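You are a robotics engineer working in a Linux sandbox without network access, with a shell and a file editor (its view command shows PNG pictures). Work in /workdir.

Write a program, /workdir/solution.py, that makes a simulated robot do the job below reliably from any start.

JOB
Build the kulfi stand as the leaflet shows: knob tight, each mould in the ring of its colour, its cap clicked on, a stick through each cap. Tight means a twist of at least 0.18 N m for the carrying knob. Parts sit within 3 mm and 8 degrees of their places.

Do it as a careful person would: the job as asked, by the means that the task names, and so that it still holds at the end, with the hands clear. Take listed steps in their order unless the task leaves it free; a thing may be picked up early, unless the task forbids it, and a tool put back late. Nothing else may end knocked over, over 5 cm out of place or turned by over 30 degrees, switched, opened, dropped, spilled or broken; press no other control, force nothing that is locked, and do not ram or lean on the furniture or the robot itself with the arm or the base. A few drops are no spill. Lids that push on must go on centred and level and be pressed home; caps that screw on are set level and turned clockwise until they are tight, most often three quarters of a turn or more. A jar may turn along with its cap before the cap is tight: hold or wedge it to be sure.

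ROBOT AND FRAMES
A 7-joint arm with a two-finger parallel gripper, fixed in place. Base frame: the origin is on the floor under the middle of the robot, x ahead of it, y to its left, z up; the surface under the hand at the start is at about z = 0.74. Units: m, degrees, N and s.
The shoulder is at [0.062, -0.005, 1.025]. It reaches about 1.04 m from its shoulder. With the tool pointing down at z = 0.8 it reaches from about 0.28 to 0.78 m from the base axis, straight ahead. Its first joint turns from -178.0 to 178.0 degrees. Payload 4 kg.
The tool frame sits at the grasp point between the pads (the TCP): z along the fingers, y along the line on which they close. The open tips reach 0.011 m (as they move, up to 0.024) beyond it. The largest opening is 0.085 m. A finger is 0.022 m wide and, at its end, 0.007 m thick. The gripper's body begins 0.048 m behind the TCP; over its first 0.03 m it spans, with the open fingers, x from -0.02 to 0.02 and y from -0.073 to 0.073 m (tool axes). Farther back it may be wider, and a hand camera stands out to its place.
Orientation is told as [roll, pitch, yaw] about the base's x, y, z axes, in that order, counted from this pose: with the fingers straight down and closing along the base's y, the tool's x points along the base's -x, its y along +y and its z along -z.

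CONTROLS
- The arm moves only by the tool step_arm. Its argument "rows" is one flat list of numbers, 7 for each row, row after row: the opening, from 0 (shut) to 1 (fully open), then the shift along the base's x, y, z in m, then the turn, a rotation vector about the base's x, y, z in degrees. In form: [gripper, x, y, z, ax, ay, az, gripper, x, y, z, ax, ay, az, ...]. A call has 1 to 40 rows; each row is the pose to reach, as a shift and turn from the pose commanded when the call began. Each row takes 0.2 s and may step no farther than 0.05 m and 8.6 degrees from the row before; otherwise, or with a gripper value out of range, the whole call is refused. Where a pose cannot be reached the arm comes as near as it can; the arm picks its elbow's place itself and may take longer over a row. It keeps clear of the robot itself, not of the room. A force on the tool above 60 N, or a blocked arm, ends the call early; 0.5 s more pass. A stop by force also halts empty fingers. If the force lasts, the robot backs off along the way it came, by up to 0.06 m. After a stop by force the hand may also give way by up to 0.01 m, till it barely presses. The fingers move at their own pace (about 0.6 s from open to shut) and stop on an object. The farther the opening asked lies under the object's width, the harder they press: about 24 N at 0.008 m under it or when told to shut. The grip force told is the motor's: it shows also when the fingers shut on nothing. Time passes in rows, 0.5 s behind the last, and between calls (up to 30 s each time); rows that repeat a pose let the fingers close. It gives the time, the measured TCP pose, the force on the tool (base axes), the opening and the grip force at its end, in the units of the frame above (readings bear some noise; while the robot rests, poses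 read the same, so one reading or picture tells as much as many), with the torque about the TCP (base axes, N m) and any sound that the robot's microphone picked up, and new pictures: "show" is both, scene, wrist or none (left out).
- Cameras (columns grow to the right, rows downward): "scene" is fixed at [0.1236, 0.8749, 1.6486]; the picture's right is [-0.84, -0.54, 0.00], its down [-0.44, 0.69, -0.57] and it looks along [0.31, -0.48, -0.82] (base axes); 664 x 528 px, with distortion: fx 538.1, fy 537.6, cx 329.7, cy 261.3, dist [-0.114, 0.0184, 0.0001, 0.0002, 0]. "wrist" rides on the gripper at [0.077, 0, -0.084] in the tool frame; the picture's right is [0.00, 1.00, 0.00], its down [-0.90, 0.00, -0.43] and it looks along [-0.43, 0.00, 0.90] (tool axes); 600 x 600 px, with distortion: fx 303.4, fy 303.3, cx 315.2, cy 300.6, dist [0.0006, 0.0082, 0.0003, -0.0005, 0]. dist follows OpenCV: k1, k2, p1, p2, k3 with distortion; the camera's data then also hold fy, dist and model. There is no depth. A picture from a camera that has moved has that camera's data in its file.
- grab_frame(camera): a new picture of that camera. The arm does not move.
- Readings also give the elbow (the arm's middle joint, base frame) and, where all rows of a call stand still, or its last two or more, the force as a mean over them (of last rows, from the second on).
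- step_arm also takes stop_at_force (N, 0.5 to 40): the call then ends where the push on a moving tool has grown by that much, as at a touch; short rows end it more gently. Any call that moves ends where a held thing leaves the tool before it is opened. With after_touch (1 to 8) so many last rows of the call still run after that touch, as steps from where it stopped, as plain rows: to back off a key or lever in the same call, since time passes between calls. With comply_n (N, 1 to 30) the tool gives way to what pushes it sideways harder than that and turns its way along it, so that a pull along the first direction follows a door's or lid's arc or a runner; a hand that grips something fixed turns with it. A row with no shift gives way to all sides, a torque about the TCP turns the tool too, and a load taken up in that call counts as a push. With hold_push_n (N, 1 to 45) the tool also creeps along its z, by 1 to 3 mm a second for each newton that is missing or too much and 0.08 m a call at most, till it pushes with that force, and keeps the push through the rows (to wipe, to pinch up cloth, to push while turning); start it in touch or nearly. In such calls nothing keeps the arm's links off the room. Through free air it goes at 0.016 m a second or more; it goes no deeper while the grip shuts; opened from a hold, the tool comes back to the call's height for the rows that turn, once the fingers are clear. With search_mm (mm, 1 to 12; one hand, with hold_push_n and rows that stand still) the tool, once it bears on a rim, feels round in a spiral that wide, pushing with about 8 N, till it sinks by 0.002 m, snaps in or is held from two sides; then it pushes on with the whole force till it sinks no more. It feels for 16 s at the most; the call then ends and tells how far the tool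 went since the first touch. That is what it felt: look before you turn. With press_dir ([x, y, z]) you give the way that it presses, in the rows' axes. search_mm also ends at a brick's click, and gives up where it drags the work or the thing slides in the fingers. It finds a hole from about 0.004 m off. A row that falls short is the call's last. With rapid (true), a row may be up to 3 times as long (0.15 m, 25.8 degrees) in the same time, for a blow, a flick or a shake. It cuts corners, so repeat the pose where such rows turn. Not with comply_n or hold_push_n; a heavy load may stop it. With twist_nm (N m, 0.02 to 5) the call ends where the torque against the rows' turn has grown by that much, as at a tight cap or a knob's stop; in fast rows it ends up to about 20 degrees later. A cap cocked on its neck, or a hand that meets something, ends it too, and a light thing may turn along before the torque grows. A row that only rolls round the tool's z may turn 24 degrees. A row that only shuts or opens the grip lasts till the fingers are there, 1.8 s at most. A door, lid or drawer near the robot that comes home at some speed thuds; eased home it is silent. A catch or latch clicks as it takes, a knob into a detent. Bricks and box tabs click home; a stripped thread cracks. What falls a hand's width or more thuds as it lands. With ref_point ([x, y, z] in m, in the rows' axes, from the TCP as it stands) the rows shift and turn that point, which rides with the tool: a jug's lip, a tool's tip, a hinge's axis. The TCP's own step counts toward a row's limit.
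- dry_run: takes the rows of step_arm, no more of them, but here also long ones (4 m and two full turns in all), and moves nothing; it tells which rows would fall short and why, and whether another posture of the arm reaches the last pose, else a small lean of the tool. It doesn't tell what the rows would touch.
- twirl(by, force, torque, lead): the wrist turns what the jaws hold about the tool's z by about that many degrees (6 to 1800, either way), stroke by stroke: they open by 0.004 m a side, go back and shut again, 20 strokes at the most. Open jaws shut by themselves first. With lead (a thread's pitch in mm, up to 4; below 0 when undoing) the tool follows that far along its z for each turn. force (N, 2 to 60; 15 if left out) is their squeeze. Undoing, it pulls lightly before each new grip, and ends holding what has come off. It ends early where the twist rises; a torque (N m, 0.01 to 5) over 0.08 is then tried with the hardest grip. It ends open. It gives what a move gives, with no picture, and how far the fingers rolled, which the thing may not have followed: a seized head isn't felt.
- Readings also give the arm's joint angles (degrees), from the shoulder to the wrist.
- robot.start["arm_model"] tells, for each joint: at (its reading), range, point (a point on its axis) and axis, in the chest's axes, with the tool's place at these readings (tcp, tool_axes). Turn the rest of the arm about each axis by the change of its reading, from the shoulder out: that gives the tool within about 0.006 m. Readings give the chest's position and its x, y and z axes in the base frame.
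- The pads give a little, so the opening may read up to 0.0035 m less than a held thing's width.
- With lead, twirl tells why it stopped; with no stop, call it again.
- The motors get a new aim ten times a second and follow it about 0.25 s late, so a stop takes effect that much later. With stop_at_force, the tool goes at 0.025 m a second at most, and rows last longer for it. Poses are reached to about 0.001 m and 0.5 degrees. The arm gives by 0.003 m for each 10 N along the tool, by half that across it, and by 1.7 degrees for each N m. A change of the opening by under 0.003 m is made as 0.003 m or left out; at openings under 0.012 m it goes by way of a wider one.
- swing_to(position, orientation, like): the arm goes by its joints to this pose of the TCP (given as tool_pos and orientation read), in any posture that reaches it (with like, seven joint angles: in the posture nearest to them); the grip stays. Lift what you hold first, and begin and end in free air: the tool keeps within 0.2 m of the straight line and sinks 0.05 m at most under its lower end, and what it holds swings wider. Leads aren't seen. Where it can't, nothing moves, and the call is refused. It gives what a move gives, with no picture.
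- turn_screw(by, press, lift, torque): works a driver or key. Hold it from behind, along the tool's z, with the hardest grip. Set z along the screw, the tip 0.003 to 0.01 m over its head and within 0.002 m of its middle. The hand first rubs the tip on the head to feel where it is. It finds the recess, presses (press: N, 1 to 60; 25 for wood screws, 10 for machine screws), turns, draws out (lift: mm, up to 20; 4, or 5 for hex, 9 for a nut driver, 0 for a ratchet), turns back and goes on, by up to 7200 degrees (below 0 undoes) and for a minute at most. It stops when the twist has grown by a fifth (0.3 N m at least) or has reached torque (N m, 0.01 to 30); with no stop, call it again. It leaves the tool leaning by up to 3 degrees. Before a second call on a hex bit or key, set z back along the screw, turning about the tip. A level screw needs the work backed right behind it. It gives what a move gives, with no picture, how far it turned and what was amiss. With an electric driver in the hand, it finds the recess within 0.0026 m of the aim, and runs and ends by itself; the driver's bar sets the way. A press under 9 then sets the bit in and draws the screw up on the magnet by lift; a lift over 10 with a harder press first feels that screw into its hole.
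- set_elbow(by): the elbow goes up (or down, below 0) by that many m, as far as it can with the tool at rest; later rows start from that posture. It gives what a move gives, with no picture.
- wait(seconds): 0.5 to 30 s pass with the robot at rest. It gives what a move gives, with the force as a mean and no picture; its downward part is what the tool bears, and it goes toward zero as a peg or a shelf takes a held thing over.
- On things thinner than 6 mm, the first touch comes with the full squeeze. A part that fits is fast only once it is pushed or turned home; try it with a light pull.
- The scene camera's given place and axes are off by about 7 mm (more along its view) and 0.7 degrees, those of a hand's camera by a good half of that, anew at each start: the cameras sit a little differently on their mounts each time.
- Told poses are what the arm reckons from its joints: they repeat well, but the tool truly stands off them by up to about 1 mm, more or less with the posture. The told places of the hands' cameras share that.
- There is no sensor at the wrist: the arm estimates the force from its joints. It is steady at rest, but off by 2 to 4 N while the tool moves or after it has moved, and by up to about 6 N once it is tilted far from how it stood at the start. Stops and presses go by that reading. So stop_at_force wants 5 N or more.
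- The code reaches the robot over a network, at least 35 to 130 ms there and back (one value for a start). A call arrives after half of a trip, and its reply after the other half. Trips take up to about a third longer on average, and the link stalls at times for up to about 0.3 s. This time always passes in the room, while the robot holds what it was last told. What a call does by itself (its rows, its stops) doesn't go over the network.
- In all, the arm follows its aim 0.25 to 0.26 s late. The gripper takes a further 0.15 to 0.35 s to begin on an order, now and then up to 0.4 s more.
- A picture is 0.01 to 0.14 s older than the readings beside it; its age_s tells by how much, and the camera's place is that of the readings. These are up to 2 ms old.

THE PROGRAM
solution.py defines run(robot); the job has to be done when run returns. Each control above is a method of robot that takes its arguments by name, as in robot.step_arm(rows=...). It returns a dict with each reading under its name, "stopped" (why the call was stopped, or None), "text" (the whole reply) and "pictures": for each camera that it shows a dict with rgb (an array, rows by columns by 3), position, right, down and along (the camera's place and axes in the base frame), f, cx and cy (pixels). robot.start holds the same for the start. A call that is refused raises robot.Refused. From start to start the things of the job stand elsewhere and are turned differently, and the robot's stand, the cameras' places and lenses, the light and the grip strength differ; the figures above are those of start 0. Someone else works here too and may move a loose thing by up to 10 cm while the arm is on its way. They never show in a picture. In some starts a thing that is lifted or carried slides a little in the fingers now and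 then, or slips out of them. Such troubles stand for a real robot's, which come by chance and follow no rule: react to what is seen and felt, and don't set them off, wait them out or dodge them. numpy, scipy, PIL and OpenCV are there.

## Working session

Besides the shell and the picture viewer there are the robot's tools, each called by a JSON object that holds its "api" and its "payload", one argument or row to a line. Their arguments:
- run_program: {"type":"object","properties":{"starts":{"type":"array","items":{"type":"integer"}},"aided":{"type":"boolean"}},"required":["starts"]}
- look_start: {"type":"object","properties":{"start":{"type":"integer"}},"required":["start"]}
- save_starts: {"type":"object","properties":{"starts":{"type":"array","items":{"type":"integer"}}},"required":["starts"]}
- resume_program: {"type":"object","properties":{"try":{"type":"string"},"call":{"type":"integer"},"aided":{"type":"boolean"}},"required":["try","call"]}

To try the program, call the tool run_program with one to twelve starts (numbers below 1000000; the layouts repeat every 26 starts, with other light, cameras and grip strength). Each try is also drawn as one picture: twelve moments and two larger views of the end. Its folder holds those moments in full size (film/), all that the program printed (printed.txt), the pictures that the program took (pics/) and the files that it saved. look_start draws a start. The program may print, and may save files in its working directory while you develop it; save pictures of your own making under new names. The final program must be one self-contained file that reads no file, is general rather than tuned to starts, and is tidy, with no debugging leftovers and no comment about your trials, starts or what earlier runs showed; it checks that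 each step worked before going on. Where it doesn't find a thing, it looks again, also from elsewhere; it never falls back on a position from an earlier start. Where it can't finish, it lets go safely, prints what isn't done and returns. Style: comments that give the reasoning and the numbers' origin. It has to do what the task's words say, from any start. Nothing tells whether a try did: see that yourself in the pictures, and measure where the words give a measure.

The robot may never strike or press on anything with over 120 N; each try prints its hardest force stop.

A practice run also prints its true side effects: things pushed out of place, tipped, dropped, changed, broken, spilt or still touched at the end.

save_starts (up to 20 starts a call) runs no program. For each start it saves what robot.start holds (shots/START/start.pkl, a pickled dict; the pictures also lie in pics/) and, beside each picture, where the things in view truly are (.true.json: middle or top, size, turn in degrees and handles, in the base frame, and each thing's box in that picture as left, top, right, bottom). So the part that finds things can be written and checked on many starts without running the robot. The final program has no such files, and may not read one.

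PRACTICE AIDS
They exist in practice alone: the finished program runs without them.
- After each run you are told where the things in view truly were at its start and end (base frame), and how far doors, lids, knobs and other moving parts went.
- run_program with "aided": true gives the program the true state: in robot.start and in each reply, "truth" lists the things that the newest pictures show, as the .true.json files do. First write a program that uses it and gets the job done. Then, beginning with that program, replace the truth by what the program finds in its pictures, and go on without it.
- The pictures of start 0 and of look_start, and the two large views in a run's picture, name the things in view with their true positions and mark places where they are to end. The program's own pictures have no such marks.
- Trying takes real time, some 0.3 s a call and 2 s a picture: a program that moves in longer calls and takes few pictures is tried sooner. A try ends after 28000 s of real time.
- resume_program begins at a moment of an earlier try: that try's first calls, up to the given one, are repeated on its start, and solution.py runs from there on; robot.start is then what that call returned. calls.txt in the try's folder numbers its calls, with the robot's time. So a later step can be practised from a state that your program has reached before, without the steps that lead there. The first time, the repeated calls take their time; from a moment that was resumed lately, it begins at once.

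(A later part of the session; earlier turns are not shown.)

```bash
cd /workdir && cat src/46_maps.py src/50_fit.py src/55_search.py src/58_calib.py
```

```text
# ---------------------------------------------------------------- maps made from a picture

# Hue (degrees), saturation and value of each paint, once the table's grey has been scaled to 1.
PAINTS = {"red": ((-15, 18), (0.3, 2), (0.1, 9)), "green": ((95, 150), (0.24, 2), (0.08, 9)),
          "blue": ((205, 245), (0.3, 2), (0.1, 9)), "yellow": ((30, 62), (0.25, 2), (0.15, 9)),
          "wood": ((22, 50), (0.24, 0.72), (0.3, 9)), "slate": ((195, 232), (0.11, 0.3), (0.25, 1.1)),
          "black": ((-60, 300), (0, 0.4), (0, 0.5)), "grey": ((-60, 300), (0, 0.2), (0.5, 9))}
EDGE_WAYS = 8  # directions that edges are sorted into


def cached(make):
    """Keeps a map that is made from a view with that view."""
    def lookup(view, *arguments):
        key = (make.__name__, *arguments)
        if key not in view.maps:
            view.maps[key] = make(view, *arguments)
        return view.maps[key]
    return lookup


@cached
def smooth(view):
    return cv2.GaussianBlur(view.rgb.astype(np.float32), (0, 0), 0.6)


@cached
def open_sight(view):
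    """1 where the picture is not covered by the hand."""
    free = np.zeros(view.rgb.shape[:2], np.uint8)
    free[1:-1, 1:-1] = 1
    if view.mount is not None:
        free[500:] = 0  # the palm
        hand = hand_at(view.width)
        for corners in hand.corners[:hand.fingers]:
            local = apply(inverse(view.mount.true), corners)
            pixels = local[:, :2] / np.maximum(local[:, 2:], 5 * MM) * view.focal + view.centre
            cv2.fillConvexPoly(free, cv2.convexHull(pixels.astype(np.int32)), 0)
    return cv2.erode(free, np.ones((11, 11), np.uint8))


def in_sight(view, points, blockers=()):
    """Which points the view shows, past the hand and past the given parts."""
    seen = sample(open_sight(view), view.project(points)) > 0
    eye, middle = view.eye, points.mean(0)
    spread = norm(points - middle).max()
    for other in blockers:
        share = np.clip((other.middle - eye) @ (middle - eye) / norm(middle - eye) ** 2, 0, 1)
        if seen.any() and norm(eye + share * (middle - eye) - other.middle) < spread + other.shape.bound:
            back = inverse(other.pose)
            seen &= other.shape.crossing(apply(back, eye), apply(back, points), 0.5 * MM) > 0.985
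    return seen


def table_grey(views):
    """The table's colour: it is the greenest of the large grey things."""
    pixels = np.vstack([cv2.blur(view.rgb.astype(float), (7, 7))[::4, ::4].reshape(-1, 3) for view in views])
    greys = pixels[(np.ptp(pixels, axis=1) < 0.22 * pixels.max(1)) & (pixels.max(1) > 70)]
    tints = greys / greys[:, 1:2]
    table = np.argsort(tints @ [0.7, 0, 0.3])[:len(greys) * 3 // 10]
    return np.median(greys[table, 1]) * np.median(tints[table], axis=0)


def balanced(view):
    """The picture, scaled so that the table is 1 in each colour."""
    return smooth(view) / np.float32(table_grey([view]) if view.mount is None else view.mount.grey)


@cached
def hues(view):
    hsv = cv2.cvtColor(balanced(view) * np.float32([0.98, 1.05, 1.03]), cv2.COLOR_RGB2HSV)  # its tint put back
    hsv[..., 0] = (hsv[..., 0] + 60) % 360 - 60
    return hsv


@cached
def edge_ways(view):
    """For each pixel on an edge, the direction across it in steps of 180 / EDGE_WAYS degrees; elsewhere NaN."""
    soft = cv2.GaussianBlur(smooth(view), (0, 0), 0.6)
    dx, dy = cv2.Sobel(soft, cv2.CV_32F, 1, 0), cv2.Sobel(soft, cv2.CV_32F, 0, 1)
    edges = cv2.Canny(dx.astype(np.int16), dy.astype(np.int16), 20, 36, L2gradient=True) > 0
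    double = np.arctan2(2 * (dx * dy).sum(2), (dx * dx - dy * dy).sum(2))
    return np.where(edges, double * EDGE_WAYS / (2 * np.pi), np.nan).astype(np.float16)


@cached
def edge_gaps(view):
    """For each direction, the distance to the nearest edge of that direction, in quarter pixels."""
    ways = edge_ways(view).astype(np.float32)
    return np.array([np.minimum(4 * gaps(np.abs(wrap(ways - way, EDGE_WAYS)) < 0.9), 255)
                     for way in range(EDGE_WAYS)], np.uint8)


def gaps(mask):
    return np.minimum(cv2.distanceTransform(np.uint8(~mask), cv2.DIST_L2, 5), 120)


def painted(view, paint):
    if paint == "edge":
        return np.isfinite(edge_ways(view))
    hsv = hues(view)
    mask = cv2.inRange(hsv, *np.array(PAINTS[paint], float).T) > 0
    if paint == "yellow":  # wood is duller and redder; glare dulls the yellow, but leaves its hue
        mask &= hsv[..., 1] + 0.04 * (hsv[..., 0] - 34) > 0.78
    return cv2.medianBlur(np.uint8(mask), 3) > 0


def paint_map(view, paint):
    return cv2.GaussianBlur(np.float32(paint_gaps(view, paint) < 0), (0, 0), 1)


@cached
def paint_gaps(view, paint):
    """Pixels to the nearest of that paint; within it, less than zero by the way to its border."""
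    mask = painted(view, paint)
    return np.int8(np.round(gaps(mask) - gaps(~mask)))
# ---------------------------------------------------------------- fitting shapes to pictures

CHANCE = 0.25  # share of a shape's edges that clutter meets by chance


class Match:
    """Edge points of a thing at a pose, each paired with the picture's best edge within reach pixels across it."""

    def __init__(self, view, frame, local, across, reach):
        self.view, self.local, self.pixels = view, local, view.project(apply(frame, local))
        self.scale = view.focal[0] / norm(frame[:3, 3] - view.eye)
        along = unit(np.cross(across, local - apply(inverse(frame), view.eye)))
        tangents = unit(view.project(apply(frame, local + 1e-4 * along)) - self.pixels)
        self.normals = tangents[:, ::-1] * [1, -1]
        outwards = view.project(apply(frame, local + 1e-4 * across)) - self.pixels
        self.normals *= np.sign((outwards * self.normals).sum(1))[:, None]

        steps = np.arange(-reach - 1, reach + 1.1, 0.5)
        spots = (self.pixels[:, None, None] + steps[None, :, None, None] * self.normals[:, None, None]
                 + np.array([-1.2, 0, 1.2])[None, None, :, None] * tangents[:, None, None])
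        profile = sample(smooth(view), spots).mean(2)
        slope = norm(profile[:, :-2] - profile[:, 2:])
        before, peak, after = slope[:, :-2], slope[:, 1:-1], slope[:, 2:]
        merit = np.sqrt(peak) * np.exp(-(steps[2:-2] / reach) ** 2) * (peak >= before) * (peak > after)
        best = np.arange(len(local)), merit.argmax(1)
        bend = np.minimum(before - 2 * peak + after, -1e-6)
        self.offsets = steps[2:-2][best[1]] + np.clip(0.25 * (before - after) / bend, -0.5, 0.5)[best]
        # Grain makes slopes of about 3 grey levels a pixel; from 10 on an edge counts fully.
        self.weights = np.clip((peak[best] - 3) / 7, 0, 1) * (merit[best] > 0)

    @classmethod
    def of_part(cls, part, view, reach, blockers=()):
        local, across = part.shape.edges(apply(inverse(part.pose), view.eye))
        seen = in_sight(view, apply(part.pose, local), blockers)
        match = cls(view, part.pose, local[seen], across[seen], reach)
        match.share = seen.mean()
        return match

    def misses(self, frame):
        """In pixels, were the part at that pose."""
        moved = self.view.project(apply(frame, self.local)) - self.pixels
        return np.nan_to_num((moved * self.normals).sum(1) - self.offsets)

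    def trust(self, frame, reach):
        """Weights for the misses: edges are good to 0.3 px, but a view counts as 25 separate edges at most."""
        weights = self.weights / (1 + (self.misses(frame) / (0.35 * reach)) ** 2) ** 2
        return np.sqrt(weights / max(1, weights.sum() / 25)) / 0.3

    def support(self, slack=0.8):
        """How well each edge is met. From close by, the shapes' own errors of some 0.3 mm add to the slack."""
        return self.weights * np.exp(-0.5 * self.offsets ** 2 / (slack ** 2 + (0.3 * MM * self.scale) ** 2))


def gauss_newton(misses, weights, values, rounds=2):
    """Reweighted least squares on values that are scaled to be about 1 off at most."""
    for _ in range(rounds):
        here, scale = misses(values), weights(values)
        slopes = np.array([misses(values + 1e-3 * step) - here for step in np.eye(len(values))]) * scale / 1e-3
        values = values - np.linalg.solve(slopes @ slopes.T + np.eye(len(values)), slopes @ (here * scale) + values)
    return values


class Fit:
    """Moves a part, with any riders that are fixed to it, until the edges lie on those of the views.

    spread: how far off it may be, in mm along and degrees about the axes (the base's, if none are given).
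    """

    def __init__(self, part, views, spread, reaches, blockers=(), axes=None, pivot=None, riders=()):
        anchor = pose(part.middle if pivot is None else pivot, axes)
        spread, values = np.array(spread, float), np.zeros(7)
        group = [part, *riders]

        def motion(x):
            return anchor @ small_pose(x[:6] * spread) @ inverse(anchor)

        def match(reach):
            moved = [one.at(motion(values) @ one.pose) for one in group]
            return [(one, Match.of_part(now, view, reach, [*blockers, *(other for other in moved if other is not now)]))
                    for one, now in zip(group, moved) for view in views]

        def misses(x):  # the last value lets all outlines grow a little, as blur and bloom make them
            move = motion(x)
            return np.concatenate([found.misses(move @ one.pose) + 0.2 * x[6] for one, found in pairs])

        for reach in reaches:
            pairs = match(reach)
            values = gauss_newton(
                misses, lambda x: np.concatenate([found.trust(motion(x) @ one.pose, reach) for one, found in pairs]),
                values)
        self.motion, self.change = motion(values), values[:6] * spread
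        self.pose = self.motion @ part.pose
        self.part = part.at(self.pose)
        pairs = match(2)
        support = np.concatenate([found.support() for _, found in pairs])
        self.seen = sum(found.share for _, found in pairs)  # in whole views of one part
        self.support = support.sum() / (len(support) + 3)
# ---------------------------------------------------------------- finding parts

PROBES = 48  # edge points in a template
SLANT_STEP = 4.0  # degrees between templates


@functools.cache
def templates(shape):
    """Edge points (from the middle) and tangents of the round pieces, for each angle between axis and sight.

    Also how much each template counts: one with more edges explains more of a picture.
    """
    rows, lengths = [], []
    for slant in np.radians(np.arange(SLANT_STEP / 2, 180, SLANT_STEP)):
        eye = shape.middle + 0.3 * np.array([np.sin(slant), 0, np.cos(slant)])
        points, across = shape.edges(eye, round_only=True)
        chosen = np.linspace(0, len(points) - 1, PROBES).astype(int)
        rows.append([points[chosen] - shape.middle, unit(np.cross(across, points - eye))[chosen]])
        lengths.append(len(points))
    return np.array(rows, np.float32), np.array(lengths) / max(lengths)


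def template_scores(part, views, middles, axes, slack):
    """For many guesses at once: how far the share of edges that are met within slack lies above chance."""
    table, worth = templates(part.shape)
    hits, counts = np.zeros(len(middles)), np.zeros(len(middles))
    for view, first in itertools.product(views, range(0, len(middles), 5000)):
        places = apply(inverse(view.camera), middles[first:first + 5000])
        shown = np.flatnonzero(pick(open_sight(view), view.pixels(places)) * (norm(places) < view.range))
        places, up = places[shown], axes[first + shown] @ view.camera[:3, :3]
        side = unit(np.cross(places, up))
        slants = (np.degrees(np.arccos(np.clip(-(unit(places) * up).sum(1), -0.9999, 1))) / SLANT_STEP).astype(int)
        frames = np.stack([np.cross(side, up), side, up], 1).astype(np.float32)
        points, tangents = (table[slants] @ frames[:, None]).swapaxes(0, 1)
        points += places[:, None].astype(np.float32)
        pixels = view.pixels(points)
        along = tangents[..., :2] * points[..., 2:] - points[..., :2] * tangents[..., 2:]
        ways = np.round(np.arctan2(along[..., 0], -along[..., 1]) * (EDGE_WAYS / np.pi)).astype(int) % EDGE_WAYS
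        cell = cells(view.rgb, pixels)
        allowed = 1.2 + slack * view.focal[0] / places[:, 2:]
        hit = np.maximum(1 - (edge_gaps(view)[(ways, *cell)] / (4 * allowed)) ** 2, 0)
        if part.plain:
            hit *= np.where(paint_gaps(view, part.paints[0])[cell] < allowed + 1, 1, 0.3)
        seen = open_sight(view)[cell]
        hits[first + shown] += ((hit - CHANCE) * seen).sum(1) * worth[slants]
        counts[first + shown] += seen.sum(1)
    return hits / np.maximum(counts + 0.3 * PROBES, 1.8 * PROBES)  # one view alone proves little


def resting_axes(shape):
    """Where a loose part's axis may point: it stands, is propped on an edge, is upside down or lies."""
    def cone(tilt, count):
        return [turn(towards(way), tilt) @ Z for way in np.arange(count) * 360 / count]
    if shape is STICK:
        return [Z] + cone(90, 90)[:45]
    if shape is SPACER:
        return [Z] + cone(90, 20)[:10]
    if shape.radius > 50 * MM:
        return [Z] + (cone(9, 6) if shape is not STAND else [])
    return [Z, -Z] + (cone(22, 6) + cone(160, 6) + cone(90, 12) if shape is CAP else cone(85, 20))


def likely_places(part, views, places):
    """Those of the places where most views that look there show the part's paints."""
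    votes, counts = np.zeros(len(places)), np.zeros(len(places))
    for view in views:
        local = apply(inverse(view.camera), places).astype(np.float32)
        cell = cells(view.rgb, view.pixels(local))
        seen = open_sight(view)[cell] * (norm(local) < view.range)
        near = [paint_gaps(view, paint)[cell] * local[:, 2] / view.focal[0] < part.paint_gap for paint in part.paints]
        votes += seen * (np.mean(near, axis=0) > 0.7)
        counts += seen
    return places[(votes >= 2) & (votes > 0.6 * counts)]


def strongest(middles, scores, count, apart):
    """Indices of the best guesses that lie apart from each other."""
    left, chosen = np.argsort(-scores), []
    while len(left) and len(chosen) < count:
        chosen.append(left[0])
        left = left[norm(middles[left] - middles[left[0]]) > apart]
    return chosen


def rough_poses(part, views, region, others, count, axes=None, highest=TABLE_Z + 20 * MM):
    """The best guesses at the part's pose, with its underside between the table and highest.

    Every place and way of resting is scored; the best are then jittered and scored ever more strictly.
    """
    shape, rng = part.shape, np.random.default_rng(0)
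    step = 6 * MM if shape.radius > 50 * MM else 4 * MM if part.plain else 3 * MM
    axes = np.array(resting_axes(shape) if axes is None else axes)
    depths = -((shape.surface - shape.middle) @ np.c_[norm(axes[:, :2]), 0 * axes[:, 2], axes[:, 2]].T).min(0)
    levels = np.arange(TABLE_Z + depths.min(), highest + depths.max(), 5 * MM)
    resting = (levels[:, None] - depths > TABLE_Z - 3 * MM) & (levels[:, None] - depths < highest)
    middles, ups = [np.zeros((0, 3))], [np.zeros((0, 3))]
    for z, fitting in zip(levels[resting.any(1)], resting[resting.any(1)]):
        places = likely_places(part, views, region.grid(step, z).reshape(-1, 3))
        for other in others:
            places = places[other.shape.distance(apply(inverse(other.pose), places)) > 2 * MM]
        middles.append(np.repeat(places, fitting.sum(), axis=0))
        ups.append(np.tile(axes[fitting], (len(places), 1)))
    middles, ups = np.vstack(middles), np.vstack(ups)
    scores = template_scores(part, views, middles, ups, step)
    chosen = strongest(middles, scores, 8 * count + 8, 1.2 * step)
    middles, ups, scores = middles[chosen], ups[chosen], scores[chosen]
    for size in step * np.array([0.8, 0.6, 0.45, 0.3, 0.2]) if chosen else ():
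        jitter = rng.normal(0, 0.7 * size, (2, len(middles), 60, 3)) * (np.arange(60) > 0)[:, None]
        middles, ups = middles[:, None] + jitter[0], unit(ups[:, None] + 1.5 * jitter[1] / shape.bound)
        scores = template_scores(part, views, middles.reshape(-1, 3), ups.reshape(-1, 3), size).reshape(-1, 60)
        best = np.arange(len(scores)), scores.argmax(1)
        middles, ups, scores = middles[best], ups[best], scores[best]
    return [(pose(middles[i] - shape.height / 2 * ups[i], shortest_turn(Z, ups[i])), scores[i])
            for i in strongest(middles, scores, count, 12 * MM)]


class Region:
    """A rectangle of the table: a level frame and the half sizes along its x and y."""

    def __init__(self, frame, half):
        self.frame, self.half = frame, np.array(half)

    def grid(self, step, z):
        x, y = np.meshgrid(*[np.arange(-half, half + step / 2, step) for half in self.half], indexing="ij")
        return apply(self.frame, np.stack([x, y, np.full_like(x, z - self.frame[2, 3])], -1))

    def grown(self, by):
        return Region(self.frame, self.half + by)


def best_spin(part, views, others):
    """The pose turned about its axis so that square sides, dimples and coloured rings lie where they show."""
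    def score(frame):
        matches = [Match.of_part(part.at(frame), view, 2, others) for view in views]
        return sum((match.support(1.2) - CHANCE).sum() for match in matches)

    def turned(frame, angles):
        return [frame @ pose(axes=turn(Z, angle)) for angle in angles]

    best = max(turned(part.pose, range(0, 90, 4)), key=score)
    if part.shape is PLATE:
        best = max(turned(best, range(0, 360, 90)), key=lambda frame: paint_share(part.at(frame), views, others))
    return best


def paint_share(part, views, others=()):
    """How much of what should have the part's paint does."""
    if part.shape is PLATE:
        patches = [(colour, loop(24.7 * MM, 5 * MM, False, np.array(at) * MM)[0])
                   for colour, at in zip(COLOURS, RING_PLACES)]
    elif part.shape is SPACER:  # its side mirrors what is around, but its ends are grey
        patches = [("grey", loop(7.2 * MM, SPACER.height * (part.pose[2, 2] > 0), False)[0])]
    elif part.shape is STAND:
        patches = [("grey", loop(50 * MM, 8 * MM, False)[0])]
    else:
        patches = [(part.paints[-1], part.shape.middle + 0.75 * (part.shape.surface[::5] - part.shape.middle))]
    found = [np.zeros(0)]
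    for view, (paint, points) in itertools.product(views, patches):
        points = apply(part.pose, points)
        found.append(pick(paint_gaps(view, paint), view.project(points[in_sight(view, points, others)])) <= 1)
    return np.concatenate(found).sum() / (sum(map(len, found)) + 1)


def showing(part, views, count=6):
    """The nearest views that show some of the part."""
    points = apply(part.pose, part.shape.surface[::len(part.shape.surface) // 30])
    views = [view for view in views if norm(view.eye - part.middle) < view.range and in_sight(view, points).mean() > 0.3]
    return sorted(views, key=lambda view: norm(view.eye - part.middle))[:count]


def settle(part, views, others):
    """The close fit of a loose part. What is nearly level is taken as level, unless a tilt fits clearly better."""
    spin = 4 * part.shape.keyed
    if stands_in_holder(part):
        part = part.at(shifted(part.pose, (BOARD_Z - part.pose[2, 3]) * part.pose[:3, 2]))
        return Fit(part, views, (3, 3, 0.3, 1, 1, 0), (3, 2, 1.5), [*others, holder_of(part)])
    free = Fit(part, views, (3, 3, 3, 4, 4, spin), (3, 2, 1.5), others, axes=part.pose[:3, :3])
    if 12 < free.part.tilt < 168:
        return free
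    level = turned_about(free.pose, free.part.middle, shortest_turn(free.pose[:3, 2], np.sign(free.pose[2, 2]) * Z))
    flat = Fit(part.at(level), views, (3, 3, 3, 0, 0, spin), (2, 1.5), others)
    return flat if flat.support > free.support - 0.04 else free


def hole_brightness(cap, views):
    """How bright the pictures are at the upper end of the cap's hole, which ought to be dark."""
    end = apply(cap.pose, CAP.height * Z * (cap.tilt < 90))
    return np.mean([sample(smooth(view), view.project(end)).max() for view in views])


def find(part, views, region, others, **search):
    """The pose of the best guess that holds up in a close fit, or None."""
    for frame, score in rough_poses(part, views, region, others, 4, **search):
        guess = part.at(frame)
        near = showing(guess, views)
        if score < 0.1 or len(near) < 2:
            continue
        guesses = [guess]
        if part.shape.keyed:
            guess = Fit(guess, near, (3, 3, 3, 3, 3, 0), (3, 2), others).part
            guesses = [guess.at(best_spin(guess, near[:4], others))]
        elif part.shape is CAP:  # its body, 12 mm high, looks much the same either way up
            guesses.append(guess.at(frame @ pose(12 * MM * Z, turn(X, 180))))
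        fit = min((settle(guess, near, others) for guess in guesses), key=lambda fit: hole_brightness(fit.part, near))
        log('find', part.name, score, fit.support, paint_share(fit.part, near, others), fit.seen, fit.part)
        # Real parts have over half of their edges met, and nearly all of their paint.
        if fit.support > 0.45 and fit.seen > 1.3 and paint_share(fit.part, near, others) > 0.7:
            return fit.pose
    return None
# ---------------------------------------------------------------- calibrating the wrist camera

# The open hand's outline as the camera sees it, for the finger on the +y side: each edge's two ends in the
# tool's frame (mm) and the way out across it. Pad's back edge, tip, flank and corner, finger's back, palm.
HAND_EDGES = (((-11, 42.6, -24), (-11, 42.6, 4), -X), ((-6, 42.6, 10.75), (5, 42.6, 10.75), Z),
              ((11, 48.97, 1), (11, 48.97, 4.5), Y), ((9.5, 44, 9.22), (9.5, 48, 9.22), Z),
              ((8.3, 55.05, -18), (8.3, 55.05, -8), Y), ((10.8, 9, -49.18), (10.8, 13.5, -49.18), Z))
MOUNT_SPREAD = np.array([4, 4, 4, 0.4, 0.4, 0.4])  # mm and degrees, as told


def calibrate_by_hand(views):
    """The mount is told some 4 mm off, and the parts fit to 0.5 mm: the hand's outline shows where it truly is."""
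    mount, view = views[0].mount, copy.copy(views[0])
    view.rgb, view.maps = np.percentile([view.rgb for view in views], 70, axis=0), {}  # only the hand stays dark
    sides = list(itertools.product(HAND_EDGES, ((1, 1, 1), (1, -1, 1))))
    points = np.vstack([np.linspace(a, b, 8) * side * MM for (a, b, _), side in sides])
    across = np.repeat([out * side for (_, _, out), side in sides], 8, axis=0)
    brightness = smooth(view).max(2)
    dark = brightness < 0.68 * np.median(brightness[300:450, 250:380])  # against the gap between the fingers
    outside = gaps(dark) - gaps(~dark)

    def tool_with(values):
        mount.correction = small_pose(values * MOUNT_SPREAD)
        return view.tool

    def off_outline(values):
        return sample(outside, view.project(apply(tool_with(values), points)))

    values = np.zeros(6)
    for _ in range(10):
        slopes = np.array([off_outline(values + 0.1 * step) - off_outline(values) for step in np.eye(6)[:3]]) / 0.1
        values[:3] -= np.linalg.lstsq(slopes.T, off_outline(values), rcond=None)[0]
    for reach in (3, 2, 1.5):
        match = Match(view, tool_with(values), points, across, reach)
        values = gauss_newton(lambda x: match.misses(tool_with(x)),
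                              lambda x: 0.25 * match.trust(tool_with(x), reach), values)
    tool_with(values)


def calibrate_by_parts(views, parts):
    """Turns the mount about the TCP, which the hand has fixed, until all views agree on the parts' poses."""
    mount = views[0].mount
    start = mount.true

    def poses(values):
        mount.correction = inverse(mount.told) @ pose(axes=turn(values[:3] * MOUNT_SPREAD[3:], 1)) @ start
        return [part.pose @ pose(3 * MM * shift) for part, shift in zip(parts, values[3:].reshape(-1, 3))]

    values = np.zeros(3 + 3 * len(parts))
    for reach in (5, 4, 3, 2, 1.5):
        groups = [[Match.of_part(part.at(frame), view, reach, [other for other in parts if other is not part])
                   for view in showing(part, views)] for part, frame in zip(parts, poses(values))]
        values = gauss_newton(
            lambda x: np.concatenate([m.misses(frame) for group, frame in zip(groups, poses(x)) for m in group]),
            lambda x: np.concatenate([m.trust(frame, reach) for group, frame in zip(groups, poses(x)) for m in group]),
            values)
    for part, frame in zip(parts, poses(values)):
        part.pose = frame
```

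```bash
cd /workdir && cat src/60_ground.py src/65_scene.py src/70_plan.py
```

```text
# ---------------------------------------------------------------- the table and what else is on it

CELL = 5 * MM


def seen_as(views, points, mask_of, parts=()):
    """For each point, how many views show it within the mask, and how many show it at all."""
    hits, counts = np.zeros(len(points)), np.zeros(len(points))
    for view in views:
        free = open_sight(view).copy()
        for part, solid in ((part, solid) for part in parts for solid in part.shape.solids):
            outline = view.project(apply(part.pose, solid.surface))
            if np.isfinite(outline).all():
                cv2.fillConvexPoly(free, cv2.convexHull(outline.astype(np.int32)), 0)
        cell = cells(view.rgb, view.project(points))
        hits += free[cell] * mask_of(view)[cell]
        counts += free[cell]
    return hits, counts


def wooden(view):
    return paint_gaps(view, "wood") < 0


@cached
def bare(view):
    """Where the table shows. It is some 4 % greener than the leaflet, the steel and the floor."""
    red, green, blue = np.moveaxis(cv2.GaussianBlur(balanced(view), (0, 0), 2.5), 2, 0)
    mask = (np.abs(green - 0.7 * red - 0.3 * blue) < 0.025 * green) & (np.abs(red - blue) < 0.07 * green)
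    return cv2.morphologyEx(np.uint8(mask), cv2.MORPH_OPEN, np.ones((7, 7), np.uint8)) > 0


def patches(mask, least):
    """The cells, as (column, row), of each patch in the mask that is larger than least square metres."""
    labels, count = ndimage.label(ndimage.binary_opening(mask, np.ones((5, 5))))
    found = [np.argwhere(labels.T == label + 1).astype(np.int32) for label in range(count)]
    return [patch for patch in found if len(patch) * CELL ** 2 > least]


def board_cells(views, grid, parts=()):
    """The cells of a level grid that lie on a board: a rectangle of wood within the table's outline."""
    def mostly(mask_of, share):
        hits, counts = seen_as(views, grid.reshape(-1, 3), mask_of, parts)
        return (hits > share * counts).reshape(grid.shape[:2])

    table, boards = patches(mostly(bare, 0.3), 0.05), np.zeros(grid.shape[:2], np.uint8)
    for patch in patches(ndimage.binary_closing(mostly(wooden, 0.45), iterations=2), 0.005) if table else ():
        if cv2.pointPolygonTest(cv2.convexHull(np.vstack(table)), patch.mean(0), True) * CELL > 0.03:
            cv2.fillConvexPoly(boards, np.round(cv2.boxPoints(cv2.minAreaRect(patch))).astype(np.int32), 1)
    return boards > 0


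def work_area(views, kin):
    """The rectangle round the two boards, its x pointing away from the robot; None if no board shows."""
    grid = Region(pose([*kin.shoulder[:2], TABLE_Z]), (1.05, 1.05)).grid(CELL, BOARD_Z)
    boards = grid[board_cells(views, grid) & (norm(grid[..., :2] - kin.shoulder[:2]) > 0.28)]
    if not len(boards):
        return None
    middle, sides, angle = cv2.minAreaRect(boards[:, :2].astype(np.float32))
    away = kin.azimuth(middle) + wrap(angle + 90 * (sides[0] > sides[1]) - kin.azimuth(middle), 180)
    return Region(pose([*middle, TABLE_Z], turn(Z, away)), np.sort(sides) / 2)


class Ground:
    """Heights of all that is not a part of the job: bare table, boards, and clutter such as leaflet and cloth."""

    STEEPEST = 1.45  # the leaflet leans back at 53 degrees

    def __init__(self, views, region, parts):
        self.region = region
        grid = region.grid(CELL, TABLE_Z)
        size = grid.shape[:2]
        table, shown = (count.reshape(size) for count in seen_as(views, grid.reshape(-1, 3), bare, parts))
        boards = board_cells(views, region.grid(CELL, BOARD_Z), parts)
        self.bare = (table > 0.15 * shown) & ~boards
        self.heights = np.where(boards, BOARD_Z, TABLE_Z)

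        # Clutter rises from its near edge, up to the lowest line of sight that passes over it on to the table.
        clutter = ndimage.binary_opening((shown > 0) & ~self.bare & ~boards, np.ones((5, 5)))
        clutter = ndimage.binary_closing(clutter, np.ones((7, 7))) & (np.cumsum(self.bare, axis=0) > 10)
        row = np.indices(size)[0]
        rise = (self.STEEPEST * CELL * (1 + row - np.maximum.accumulate(row * ~clutter)))[clutter]
        for height in np.arange(0.30, 0.015, -0.01):
            passed, _ = seen_as(views, grid[clutter] + height * Z, bare)
            rise = np.where((passed > 0) | (height == 0.30), np.minimum(rise, height), rise)
        self.heights[clutter] += rise
        grid[..., 2] = self.heights
        self.grid, self.boards, self.clutter = grid, grid[boards], grid[clutter]

    def cell(self, point):
        index = np.round((apply(inverse(self.region.frame), point)[..., :2] + self.region.half) / CELL).astype(int)
        return tuple(np.moveaxis(np.clip(index, 0, np.array(self.bare.shape) - 1), -1, 0))

    def floor(self, point):
        """The height of the table or board under a point."""
        return np.minimum(self.heights[self.cell(point)], BOARD_Z)
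# ---------------------------------------------------------------- what is known of the scene

class Scene:
    """Where the parts were last seen. A part's pose is None while it is held or has to be looked for."""

    def __init__(self):
        self.parts = parts_of_the_job()
        self.stand = self.parts["stand"]
        self.built = [self.stand]  # the parts that are in their places
        self.holders = []
        self.area = self.ground = None

    def others(self, *without):
        names = [part.name for part in without]
        return [part for part in [*self.parts.values(), *self.holders] if part.pose is not None and part.name not in names]

    def move_built(self, motion):
        for part in self.built:
            part.pose = motion @ part.pose

    def locate(self, wanted, views, region, fallen=False):
        """Looks for parts in the views, the plainest first, since what is found rules out places for the rest.

        With fallen, they may also lie on the stand, and sticks and spacer on their sides.
        """
        for part in sorted(wanted, key=lambda part: [part.shape is shape for shape in (SPACER, STICK, STAND)]):
            if fallen and part is not self.stand:
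                search = {"highest": TABLE_Z + STAND.height}
            else:
                search = {"axes": [Z] if part.shape in (STICK, SPACER) else None}
            others = [other for other in self.others(part) if not (part.shape is STICK and other.shape is HOLDER)]
            part.pose = find(part, views, region, others, **search)
            if part.pose is not None and stands_in_holder(part):
                self.holders = [holder_of(part)] + [holder for holder in self.holders
                                                    if norm(holder.middle - holder_of(part).middle) > 15 * MM]

    def doubtful(self, view, held=()):
        """The loose parts that the view should show well, but does not show where they were."""
        gone = []
        for part in self.others(*self.built, *self.holders):
            if norm(part.middle - view.eye) < 0.36 and showing(part, [view]):
                others = [*self.others(part), *held]
                match = Match.of_part(part, view, 3, others)
                if match.share > 0.6 and part.shape is not STICK:
                    support, paint = match.support(2).mean(), paint_share(part, [view], others)
                    if support < 0.2 or (support < 0.45 and paint < 0.6):
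                        log('doubt', part.name, support, paint)
                        gone.append(part)
        return gone


class Room:
    """How much room the hand, and what it holds, has among the things of the scene."""

    def __init__(self, scene, without=(), touched=None):
        things = [apply(part.pose, part.shape.surface) for part in scene.others(*without)]
        self.things, self.floor = np.vstack([np.zeros((0, 3)), *things]), np.zeros((0, 3))
        if scene.ground is not None:
            self.things, self.floor = np.vstack([self.things, scene.ground.clutter]), scene.ground.boards
        if touched is not None:  # the pads may come as near to the part they grip as to the floor
            self.floor = np.vstack([self.floor, apply(touched.pose, touched.shape.surface)])

    def of_hand(self, tool, width):
        hand, back = hand_at(width), inverse(tool)
        corners = apply(tool, hand.corners)

        def distances(points):
            return hand.distances(apply(back, points[within(points, corners.reshape(-1, 3), FAR)]))

        over_floor = np.minimum(distances(self.floor), corners[..., 2].min(1) - TABLE_Z)
        if over_floor[:2].min() < 0.2 * MM or over_floor[2:].min() < 2 * MM:
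            return -MM
        return distances(self.things).min()

    def of_part(self, shape, frame):
        points = apply(frame, shape.surface)
        near = np.vstack([cloud[within(cloud, points, FAR)] for cloud in (self.things, self.floor)])
        return min(shape.distance(apply(inverse(frame), near)).min(initial=FAR), points[:, 2].min() - TABLE_Z)
# ---------------------------------------------------------------- choosing grasps and ways

# Where the pads may bear, in mm: from and to what height, how far to the side of the axis, the width there,
# and the height that they have to stay above to clear the part itself and its neighbours in the stand.
Zone = collections.namedtuple("Zone", "low high side width limit")
ZONES = {DISH: [Zone(5, 18, 12, 27.4, 6.2)], PLATE: [Zone(5, 18.8, 3, 25.6, 6.3)], SPACER: [Zone(1, 42, 3, 17.6, 14)],
         KNOB: [Zone(17, 29, 3, 33, -40)], MOULD: [Zone(44, 71, 3, 41, 55.5)],
         CAP: [Zone(1, 11, 3, 47.6, -40), Zone(12, 19, 3, 14.2, 12.8)], STICK: [Zone(85, 124, 2, 5.4, 96)]}
LEAST_ROOM = 2.5 * MM
LET_GO = 8 * MM  # how much wider than a part the fingers open to leave it

# tool is the tool's pose in the part's frame; start and goal are the part's poses.
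Grasp = collections.namedtuple("Grasp", "tool width slant cost")
Move = collections.namedtuple("Move", "cost grasp opening start goal")


@functools.cache
def pad_places(zone, slant):
    """For a tool slanted against the part's axis: places of the TCP in the part's xz plane, the length of the
    pads' bearing (mm) at each, and the pad's points from the TCP."""
    across, back = (values.ravel() for values in np.meshgrid(np.arange(-10.5, 11), np.arange(0.0, 37)))
    inside = np.hypot(np.maximum(np.abs(across) - 7.5, 0), np.maximum(3 - back, 0)) <= 3.2  # rounded corners
    across, back, tip = across[inside], back[inside], fingertip(zone.width * MM) / MM
    axes = tool_axes(0, slant)
    pad = np.c_[across, 0 * across, tip - back] @ axes.T
    worth = (1 - 0.4 * (across / 11) ** 2) * np.exp(-((back - 10) / 25) ** 2)  # best a little behind the tip
    places = np.array([(side, 0, height) for side in np.arange(-12, 13)
                       for height in np.arange(zone.low - 12, zone.high + 12, 0.5)]) - tip * axes[:, 2]
    places = places[places[:, 2] + pad[:, 2].min() >= zone.limit]
    side, height = (places[:, None, axis] + pad[:, axis] for axis in (0, 2))
    bearing = np.clip(np.minimum(height - zone.low, zone.high - height), 0, 1) * np.maximum(1 - np.abs(side) / zone.side, 0)
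    return places * MM, bearing @ worth / zone.side, pad * MM


def grasps(part, floor):
    """Ways to hold the part where it lies. The pads close across its axis, on a line that is about level."""
    spins = range(0, 360, 90 if part.shape is DISH else 15)
    for zone, spin, slant in itertools.product(ZONES[part.shape], spins, np.arange(-172.5, 181, 7.5)):
        frame = part.pose @ pose(axes=turn(Z, spin))
        up = frame[2, :3]
        if abs(up[1]) > (0.45 if abs(up[2]) > 0.7 else 0.2) or up @ tool_axes(0, slant)[:, 2] > -0.45:
            continue
        places, bearing, pad = pad_places(zone, slant)
        lowest = frame[2, 3] + places @ up + (pad @ up).min() - abs(up[1]) * (zone.width / 2 + 10) * MM
        # As deep as the floor allows, and less deep, for where something low is in the way.
        depths = {np.argmax(bearing * (lowest > floor + lift * MM)) for lift in (1.3, 4, 11.3, 30)}
        for index in (index for index in depths if bearing[index] > 3):
            tool = pose(axes=turn(Z, spin)) @ pose(places[index], tool_axes(0, slant))
            yield Grasp(tool, zone.width * MM, slant, 8 / bearing[index] + abs(slant) / 45 + 2 * abs(up[1]))


def upright_frame(part):
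    """A round part's pose with its y axis level; if both its ends are alike, the upper one counts as its top."""
    if part.shape.keyed:
        return part.pose
    axis = part.pose[:3, 2] * (-1 if part.shape in (STICK, SPACER) and part.tilt > 100 else 1)
    side = unit(cross(Z, axis)) if abs(axis[2]) < 0.999 else unit(cross(axis, X))
    return pose(part.middle - part.shape.height / 2 * axis, np.array([cross(side, axis), side, axis]).T)


class Planner:
    def __init__(self, scene, kin):
        self.scene, self.kin = scene, kin

    def strain(self, tool, rise):
        """What it costs the arm to work at a pose and that far straight above it; infinite if it cannot."""
        margin = min(self.kin.margin(tool), self.kin.margin(shifted(tool, rise * Z)))
        if margin < 0:
            return np.inf
        return max(12 - margin, 0) / 25 + (self.kin.joints(tool)[6] / 190) ** 2 + angle_between(tool[:3, 2], -Z) / 150

    @staticmethod
    def crowding(room, tool, widths, rise):
        """What it costs that things are near the hand there, and on its way straight down."""
        least = min(room.of_hand(tool, width) for width in widths)
        for height in np.arange(15 * MM, rise, 15 * MM):
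            if least >= LEAST_ROOM:
                least = min(least, room.of_hand(shifted(tool, height * Z), max(widths)))
        return np.inf if least < LEAST_ROOM else 6 * MM / least - 6 * MM / FAR

    def moves(self, part, goals, rise, steepest=180):
        """Ways to take the part to one of the goals, which are (pose, cost), coming down by rise. Cheapest first.

        Room is costly to work out, so that is only done for a move once it heads the queue.
        """
        starts = [upright_frame(part)]
        if part.shape in (STICK, SPACER) and 60 < part.tilt < 120:
            starts.append(starts[0] @ pose(part.shape.height * Z, turn(Y, 180)))
        floor = max(apply(part.pose, part.shape.surface)[:, 2].min(), TABLE_Z - MM)
        at_start, at_goal = Room(self.scene, [part], part), Room(self.scene, [part])
        known = {}

        def once(work, tool, *more):
            key = (work, (np.round(tool, 4) + 0.0).tobytes(), *more)
            if key not in known:
                known[key] = work(tool, *more)
            return known[key]

        def picking(tool, width):
            return min((self.crowding(at_start, tool, (width, width + 2 * play), 60 * MM) + extra, width + 2 * play)
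                       for play, extra in ((7 * MM, 0), (3 * MM, 0.4)))

        def placing(tool, width):
            return self.crowding(at_goal, tool, (width, width + LET_GO), rise)

        queue = []
        for start in starts:
            for grasp in (grasp for grasp in grasps(part.at(start), floor) if abs(grasp.slant) <= steepest):
                cost = grasp.cost + self.strain(start @ grasp.tool, 45 * MM)
                for goal, extra in goals if np.isfinite(cost) else ():
                    if goal[2, :3] @ grasp.tool[:3, 2] < -0.45:
                        total = cost + extra + once(self.strain, goal @ grasp.tool, rise)
                        queue.append((total, len(queue), Move(total, grasp, None, start, goal)))
        heapq.heapify(queue)
        while queue and np.isfinite(queue[0][0]):
            cost, order, move = heapq.heappop(queue)
            if move.opening is not None:
                yield move
                continue
            crowding, opening = once(picking, move.start @ move.grasp.tool, move.grasp.width)
            if np.isfinite(crowding):
                cost += crowding + once(placing, move.goal @ move.grasp.tool, move.grasp.width)
                heapq.heappush(queue, (cost, order, move._replace(cost=cost, opening=opening)))

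    def rests(self, part):
        """Poses on free table to put the part down in for a new grip: upright, or lying if it is upside down."""
        ground, shape = self.scene.ground, part.shape
        free = ground.bare.copy()
        for other in self.scene.others(part):
            free[ground.cell(apply(other.pose, other.shape.surface))] = False
        space = (ndimage.distance_transform_edt(np.pad(free, 1))[1:-1, 1:-1] * CELL - shape.bound).ravel()
        spots = ground.grid.reshape(-1, 3)
        merit = (np.minimum(space, 0.10) - 0.4 * np.abs(norm(spots[:, :2] - self.kin.shoulder[:2]) - 0.52)
                 - 0.06 * norm(spots - part.middle) - (space < 20 * MM))
        # A mould lies on its taper, 77.6 degrees from upright.
        axes = turn(Y, 0 if part.tilt < 115 else 77.6 if shape is MOULD else 90)
        offset = np.r_[-(axes @ shape.middle)[:2], -(shape.surface @ axes[2]).min()]
        return [(pose(spots[index], turn(Z, spin)) @ pose(offset, axes), 10 * (merit.max() - merit[index]))
                for index in strongest(spots, merit, 4, 0.1) for spin in range(0, 360, 15)]

    def next_move(self, part, seats, rise, regrips=2):
        """The move to the part's seat or, if there is no good one, to a rest from which there is."""
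        steepest = 25 if part.shape is KNOB else 180  # the knob has to be turned in the grip that sets it on
        direct = next(self.moves(part, seats, rise, steepest), None)
        if (direct is None or direct.cost > 6) and regrips and part.shape is not STICK:
            for move in itertools.islice(self.moves(part, self.rests(part), 30 * MM), 0, 60, 6):
                onward = self.next_move(part.at(move.goal), seats, rise, regrips - 1)
                if onward is not None and (direct is None or max(move.cost, onward.cost) < direct.cost - 1):
                    return move
        return direct

    def route(self, start, end, room_at):
        """Up, round and down again, no higher than it takes to pass everything with room to spare."""
        def column(tool, height):
            rises = np.linspace(0, height - tool[2, 3], int((height - tool[2, 3]) / 0.02) + 2)[1:]
            return [tool] + [self.kin.drawn_in(shifted(tool, rise * Z)) for rise in rises]

        def passes(poses, need):
            return all(self.kin.margin(tool) > least_margin and room_at(tool) >= need for tool in poses)

        least_margin = min(-6, self.kin.margin(start) - 3, self.kin.margin(end) - 3)
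        tight = [min(room_at(tool) - MM, LEAST_ROOM) for tool in (start, end)]
        for need, detour in ((18 * MM, False), (18 * MM, True), (8 * MM, False)):
            for height in np.arange(max(start[2, 3], end[2, 3]), max(start[2, 3], end[2, 3], 1.05) + 0.05, 0.015):
                up, down = column(start, height), column(end, height)
                stops = [up[-1], down[-1]]
                if detour:  # in front of the boards, fingers down
                    stops[1:1] = [self.kin.from_polar([self.kin.azimuth(tool[:3, 3]), 0.45, height, 0, 0, 0, 0])
                                  for tool in stops]
                across = [tool for a, b in zip(stops, stops[1:]) for tool in self.kin.arc(a, b)]
                if passes(across[::3], need) and passes(across, need) and passes(up[1:], tight[0]) \
                        and passes(down[1:], tight[1]):
                    return up[1:] + up[-1:] + across + down[::-1]  # a pose twice at the corners, which the lag would cut
        raise Setback("no free way")
```

```bash
cd /workdir && for f in dev.py t2.py t12.py t13.py t18.py collect.py mock.py mont.py; do echo "#### $f"; cat $f; done
```

```text
#### dev.py
import glob,pickle,time,sys
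for _f in sorted(glob.glob('/workdir/src/*.py')): exec(compile(open(_f).read(),_f,'exec'))
from mont import mont
np.set_printoptions(precision=3,suppress=True,linewidth=200)
def load(run):
    d=pickle.load(open(f'/workdir/runs/{run}/data.pkl','rb')); m=Mount(); V=[]
    for s in d['shots']:
        v=View(s,m,s['width']); m.note(s['tool'],v.told); v.tag=s['tag']; v.s=s; V.append(v)
    return d,m,V
RUNS=['007_start18','007_start19']+['008_start%d'%i for i in (0,3,4,5,8,11,14,16,20,22,23,25)]
STAT=[]
NAMES={'kulfi stand':'stand','carrying knob':'knob','bamboo stick':'stick 1'}
def myname(n): return NAMES.get(n,n.replace('mould cap','cap'))
#### t2.py
from dev import *
CAL={'007_start18':[-2.52,4.946,2.435,-0.032,0.545,0.385],'007_start19':[5.507,0.617,-1.237,0.062,0.072,0.156]}
SH={'kulfi stand':STAND,'drip dish':DISH,'holder plate':PLATE,'spacer tube':SPACER,'carrying knob':KNOB,'bamboo stick':STICK}
def shape_of(n): return SH.get(n) or (CAP if 'cap' in n else MOULD)
def tpose(t):
    R=turn(Z,t['yaw'])@turn(X,t['tilt']); return pose(t['centre']-R@shape_of(t['name']).middle,R)
def overlay(v,shape,T,size=480,half=None,centre=None,gain=None,dots=True):
    c3=apply(T,shape.middle if centre is None else centre); c=v.project(c3)
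    if not np.isfinite(c).all(): return np.zeros((size,size,3),np.uint8)
    h=(half or shape.bound*1.1)*v.focal[0]/norm(c3-v.eye); s=size/2/h
    M=np.array([[s,0,size/2-s*c[0]],[0,s,size/2-s*c[1]]])
    im=cv2.warpAffine(v.rgb[...,::-1],M,(size,size),flags=cv2.INTER_CUBIC)
    im=cv2.convertScaleAbs(im,alpha=gain or 230/max(np.percentile(im,95),30))
    p,a=shape.edges(apply(inverse(T),v.eye)); o=np.ones(len(p))
    if dots:
      for q,oo in zip(v.project(apply(T,p))*s+M[:,2],o):
        if np.isfinite(q).all(): cv2.circle(im,(int(q[0]*16),int(q[1]*16)),18,(255,0,255) if oo else (255,255,0),-1,cv2.LINE_AA,4)
    return im
if __name__=='__main__':
    r='007_start18'; d,m,V=load(r); m.correction=small_pose(CAL[r]); ims=[]
    for n,h,c in (('kulfi stand',0.075,[0,0,.07]),('drip dish',None,None),('holder plate',None,None)):
        t=[t for t in d['truth'] if t['name']==n][0]
        ims+=[overlay(v,shape_of(n),tpose(t),half=h,centre=c) for v in V if v.tag==n]
    mont(ims,'v/a.png',4)
#### t12.py
from dev import *
C=pickle.load(open('v/cal2.pkl','rb'))
for r in ['008_start'+a for a in sys.argv[1:]]:
    t0=time.time(); d,m,V=load(r); calibrate_by_hand(V); m.grey=table_grey(V); STAT.clear(); K=Kinematics(d['start'])
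    A=work_area(V,K); A0=work_area([View(d['start']['pictures']['scene'])],K)
    P=parts_of_the_job(); R=A.grown((.17,.2)); known=[]; out=[]
    for p in P.values():
        if p.shape in(DISH,MOULD,PLATE,STAND):
            p.pose=find(p,V,R,known)
            if p.pose is not None: known.append(p)
    calibrate_by_parts(V,known); x=np.r_[m.correction[:3,3]/MM,rotvec(m.correction)]; print(r,x-C[r],A.half,np.round(gap(A.frame,A0.frame),2)); known=[]
    for n in sorted(P,key=lambda n:(P[n].shape is SPACER,P[n].shape is STICK,P[n].shape is STAND)):
        p=P[n]
        p.pose=find(p,V,R,known,axes=[Z] if p.shape in(STICK,SPACER) else None)
        if p.pose is not None: known+=[p]+([holder_of(p)] if p.shape is STICK else [])
        else: print(r,n,'MISSING')
    for n,sc,su,pa,se,q in STAT:
        T=[t for t in d['truth'] if myname(t['name'])[:5]==n[:5] and (myname(t['name'])==n or 'stick' in n)]
        if q.pose is P[n].pose: out.append((r,n,0,sc,su,pa,se,min([norm(q.middle-t['centre'])/MM for t in T]+[999]),q.tilt,T[0]['tilt'] if T else -1))
    t0=time.time(); G=Ground(V,A.grown((.27,.3)),known)
    im=cv2.applyColorMap(np.uint8(np.sqrt((G.heights-TABLE_Z)/.3)*255),cv2.COLORMAP_JET); im[G.bare&(G.heights==TABLE_Z)]=128
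    for p in known: im[G.cell(apply(p.pose,p.shape.surface))]=255
    cv2.imwrite(f'v/g_{r}.png',im[::-1,::-1])
    pickle.dump((out,x,{n:p.pose for n,p in P.items()},G.__dict__|dict(region=G.region.__dict__)),open(f'v/det_{r}.pkl','wb'))
#### t13.py
from dev import *
O=[o for f in sorted(glob.glob('v/det_*.pkl')) for o in pickle.load(open(f,'rb'))[0]]
cls=lambda n:'stick' if 'stick' in n else n.split()[-1]
for c in sorted({cls(o[1]) for o in O}):
    g=np.array([o[3:] for o in O if cls(o[1])==c and o[2]==0 and o[7]<4]); b=np.array([o[3:] for o in O if cls(o[1])==c and o[2]>0 and o[7]>10]).reshape(-1,7)
    print('%-7s'%c,len(g),'true min',g[:,:4].min(0).round(2),'err max %.1f'%g[:,4].max(),'tilt err %.1f'%np.abs(g[:,5]-g[:,6]).max(),'| false',len(b),b[np.argsort(-b[:,1])[:3],:3].round(2).tolist())
for o in O:
    if o[2]==0 and (4<=o[7]<999 or o[7]==999 and (o[8]>5 or o[4]<.6) or o[7]<4 and abs(o[8]-o[9])>4): print(o[:2],np.round(o[3:],2))
#### t18.py
from dev import *
import json,os
for i in sorted(map(int,os.listdir('shots'))):
    d=pickle.load(open(f'shots/{i}/start.pkl','rb')); K=Kinematics(d); A=work_area([View(d['pictures']['scene'])],K)
    T=json.load(open(f'shots/{i}/pics/000_scene.true.json'))['things']; st=[t for t in T if 'stand' in t['name']]; sk=[t for t in T if 'stick' in t['name']]
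    print(i,None if A is None else (A.half.round(2).tolist(),round(heading(A.frame[:3,0])-90)),st and st[0]['yaw'],sk and sk[0]['yaw'],end=' ; ')
#### collect.py
import pickle
def work_area(view,kin):
    grid=level_grid(kin.shoulder,1.1,5*MM,TABLE_Z+0.01)
    hsv=cv2.cvtColor(sample(view.rgb,view.project(grid)),cv2.COLOR_RGB2HSV)
    wood=(hsv[...,0]>10)&(hsv[...,0]<26)&(hsv[...,1]>80)&(hsv[...,2]>40)
    wood=ndimage.binary_opening(ndimage.binary_closing(wood,iterations=2),iterations=5)
    (cx,cy),(a,b),ang=cv2.minAreaRect(grid[wood][:,:2].astype(np.float32))
    away=ang+(90 if a>b else 0); c=np.array([cx,cy,TABLE_Z])
    away=kin.azimuth(c)+wrap(away-kin.azimuth(c),180)
    return pose(c,turn(Z,away))
def run(robot):
    np.set_printoptions(precision=4,suppress=True,linewidth=200)
    arm=Arm(robot); K=arm.kin; mount=Mount(); shots=[]
    mount.note(arm.tool,View(robot.start['pictures']['wrist']).told)
    area=work_area(View(robot.start['pictures']['scene']),K)
    def viewpose(eye,target,roll):
        d=unit(np.array(target)-eye)
        R=tool_axes(K.azimuth(eye)+roll); R=shortest_turn(R@unit([-0.17,0,1]),d)@R
        return pose(eye-R@mount.true[:3,3],R)
    def reach(eye,target,roll):
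        eye=np.array(eye)
        for dr,k in sorted(itertools.product(np.arange(-0.25,0.16,0.01),(1,.8,.6,.3,0)),key=lambda x:abs(x[0])+0.1*(1-x[1])):
            T=viewpose(eye+dr*towards(K.azimuth(eye)),target,roll*k)
            if K.margin(T)>2 and abs(K.joints(T)[4])<80: return T
    def shot(tag):
        t0=arm.tool; arm.follow([arm.aim],show='wrist'); P=dict(arm.reply['pictures']['wrist']); P['t0']=t0
        if len(shots)<4:
            t1=arm.tool; arm.follow([arm.aim]*3); P['t2']=arm.tool; arm.reply=dict(arm.reply); P['t1']=t1
        P.update(tag=tag,tool=arm.tool,aim=arm.aim,width=arm.width,q=arm.reply['joint angles'],F=arm.reply['force']); shots.append(P)
    first=True
    plan=[((-0.12,v,0.30),(0.05,t,0),r) for v,t,r in ((-0.46,-0.42,-60),(-0.26,-0.22,60),(-0.06,-0.04,-70),(0.14,0.12,75),(0.33,0.3,-60))]
    plan+=[((0.08,v,0.29),(0.01,t,0),r) for v,t,r in ((0.33,0.33,0),(0.1,0.1,-60),(-0.1,-0.12,60),(-0.28,-0.29,0),(-0.46,-0.44,-40))]
    for e,t,r in plan:
        T=reach(apply(area,e),apply(area,t),r)
        if first: arm.swing(shifted(T,0.04*Z)); first=False
        arm.through(K.arc(arm.aim,T)); shot('survey')
    truth=robot.start['truth']
    if DETAIL:
      for name,dist,dz in (('kulfi stand',0.16,0.03),('drip dish',0.16,0),('holder plate',0.16,0),('carrying knob',0.2,0),('spacer tube',0.22,0),('yellow mould cap',0.2,0),('green mould',0.18,0)):
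        c=np.array([t for t in truth if t['name']==name][0]['centre'])+dz*Z
        for az,el,roll in ((0,0,0),(140,45,-120),(220,45,120),(180,30,0)):
            e=c+dist*(np.cos(np.radians(el))*Z+np.sin(np.radians(el))*towards(K.azimuth(c)+az))
            lo=0.85 if name in('drip dish','holder plate') else 0.905
            for k in range(30):
                T=reach(e,c,roll)
                if T is None or T[2,3]>lo: break
                e=c+(e-c)*1.04
            if T is None: continue
            if name=='drip dish' and el==0 or name=='carrying knob' and el==0:
                up=pose([*(K.shoulder+0.6*towards(K.azimuth(arm.aim[:3,3])))[:2],0.95],tool_axes(K.azimuth(arm.aim[:3,3])))
                arm.through(K.arc(arm.aim,up))
                up=pose([*(K.shoulder+0.6*towards(K.azimuth(c)))[:2],0.95],tool_axes(K.azimuth(c)))
                arm.through(K.arc(arm.aim,up))
            arm.through(K.arc(arm.aim,T)); shot(name)
    T=pose([*apply(area,(-0.27,0,0))[:2],0.95],tool_axes(K.azimuth(area[:3,3])))
    arm.through(K.arc(arm.aim,T))
    for w in (0.085,):
        arm.grip(w); shot('fingers')
    pickle.dump(dict(shots=shots,truth=truth,area=area,start={k:v for k,v in robot.start.items()}),open('data.pkl','wb'))
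#### mock.py
import pickle,json,sys,runpy,numpy as np,os
from scipy.spatial.transform import Rotation as R
class Mock:
    class Refused(Exception): pass
    def __init__(s,i):
        s.start=pickle.load(open(f'/workdir/shots/{i}/start.pkl','rb'))
        s.start['truth']=json.load(open(f'/workdir/shots/{i}/pics/000_scene.true.json'))['things']
        s.cur=dict(s.start); s.minz=9
    def step_arm(s,rows,**k):
        r=np.reshape(rows,(-1,7)); c=s.cur=dict(s.cur)
        if (c["tool_pos"][2]+r[:,3]).min()<0.8: print(np.round(c["tool_pos"]+r[:,1:4],2).tolist())
        s.minz=min(s.minz,(c['tool_pos'][2]+r[:,3]).min())
        c['tool_pos']=list(c['tool_pos']+r[-1,1:4]); c['orientation']=list((R.from_rotvec(r[-1,4:],degrees=True)*R.from_euler('xyz',c['orientation'],degrees=True)).as_euler('xyz',degrees=True)); return c
    def swing_to(s,position,orientation,like):
        c=s.cur=dict(s.cur); c['tool_pos']=position; c['orientation']=orientation; return c
    def grab_frame(s,camera): return s.cur
if __name__=='__main__':
    g=runpy.run_path('/workdir/solution.py'); os.chdir('/tmp')
    for i in sys.argv[1:]:
        m=Mock(int(i)); g['run'](m); print(i,m.minz,len(pickle.load(open('data.pkl','rb'))['shots']))
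#### mont.py
import cv2, numpy as np, sys
def mont(files, out, cols=3, scale=1.0, labels=None):
    ims=[cv2.imread(f) if isinstance(f,str) else f for f in files]
    h=max(i.shape[0] for i in ims); w=max(i.shape[1] for i in ims)
    rows=(len(ims)+cols-1)//cols
    M=np.zeros((rows*h,cols*w,3),np.uint8)
    for k,i in enumerate(ims):
        r,c=divmod(k,cols); M[r*h:r*h+i.shape[0],c*w:c*w+i.shape[1]]=i
        if labels: cv2.putText(M,str(labels[k]),(c*w+5,r*h+22),0,0.7,(0,255,255),2)
    if scale!=1: M=cv2.resize(M,None,fx=scale,fy=scale,interpolation=cv2.INTER_AREA if scale<1 else cv2.INTER_CUBIC)
    cv2.imwrite(out,M)
if __name__=='__main__':
    mont(sys.argv[4:],sys.argv[1],int(sys.argv[2]),float(sys.argv[3]),[f.split('/')[-1][:-4] for f in sys.argv[4:]])
```

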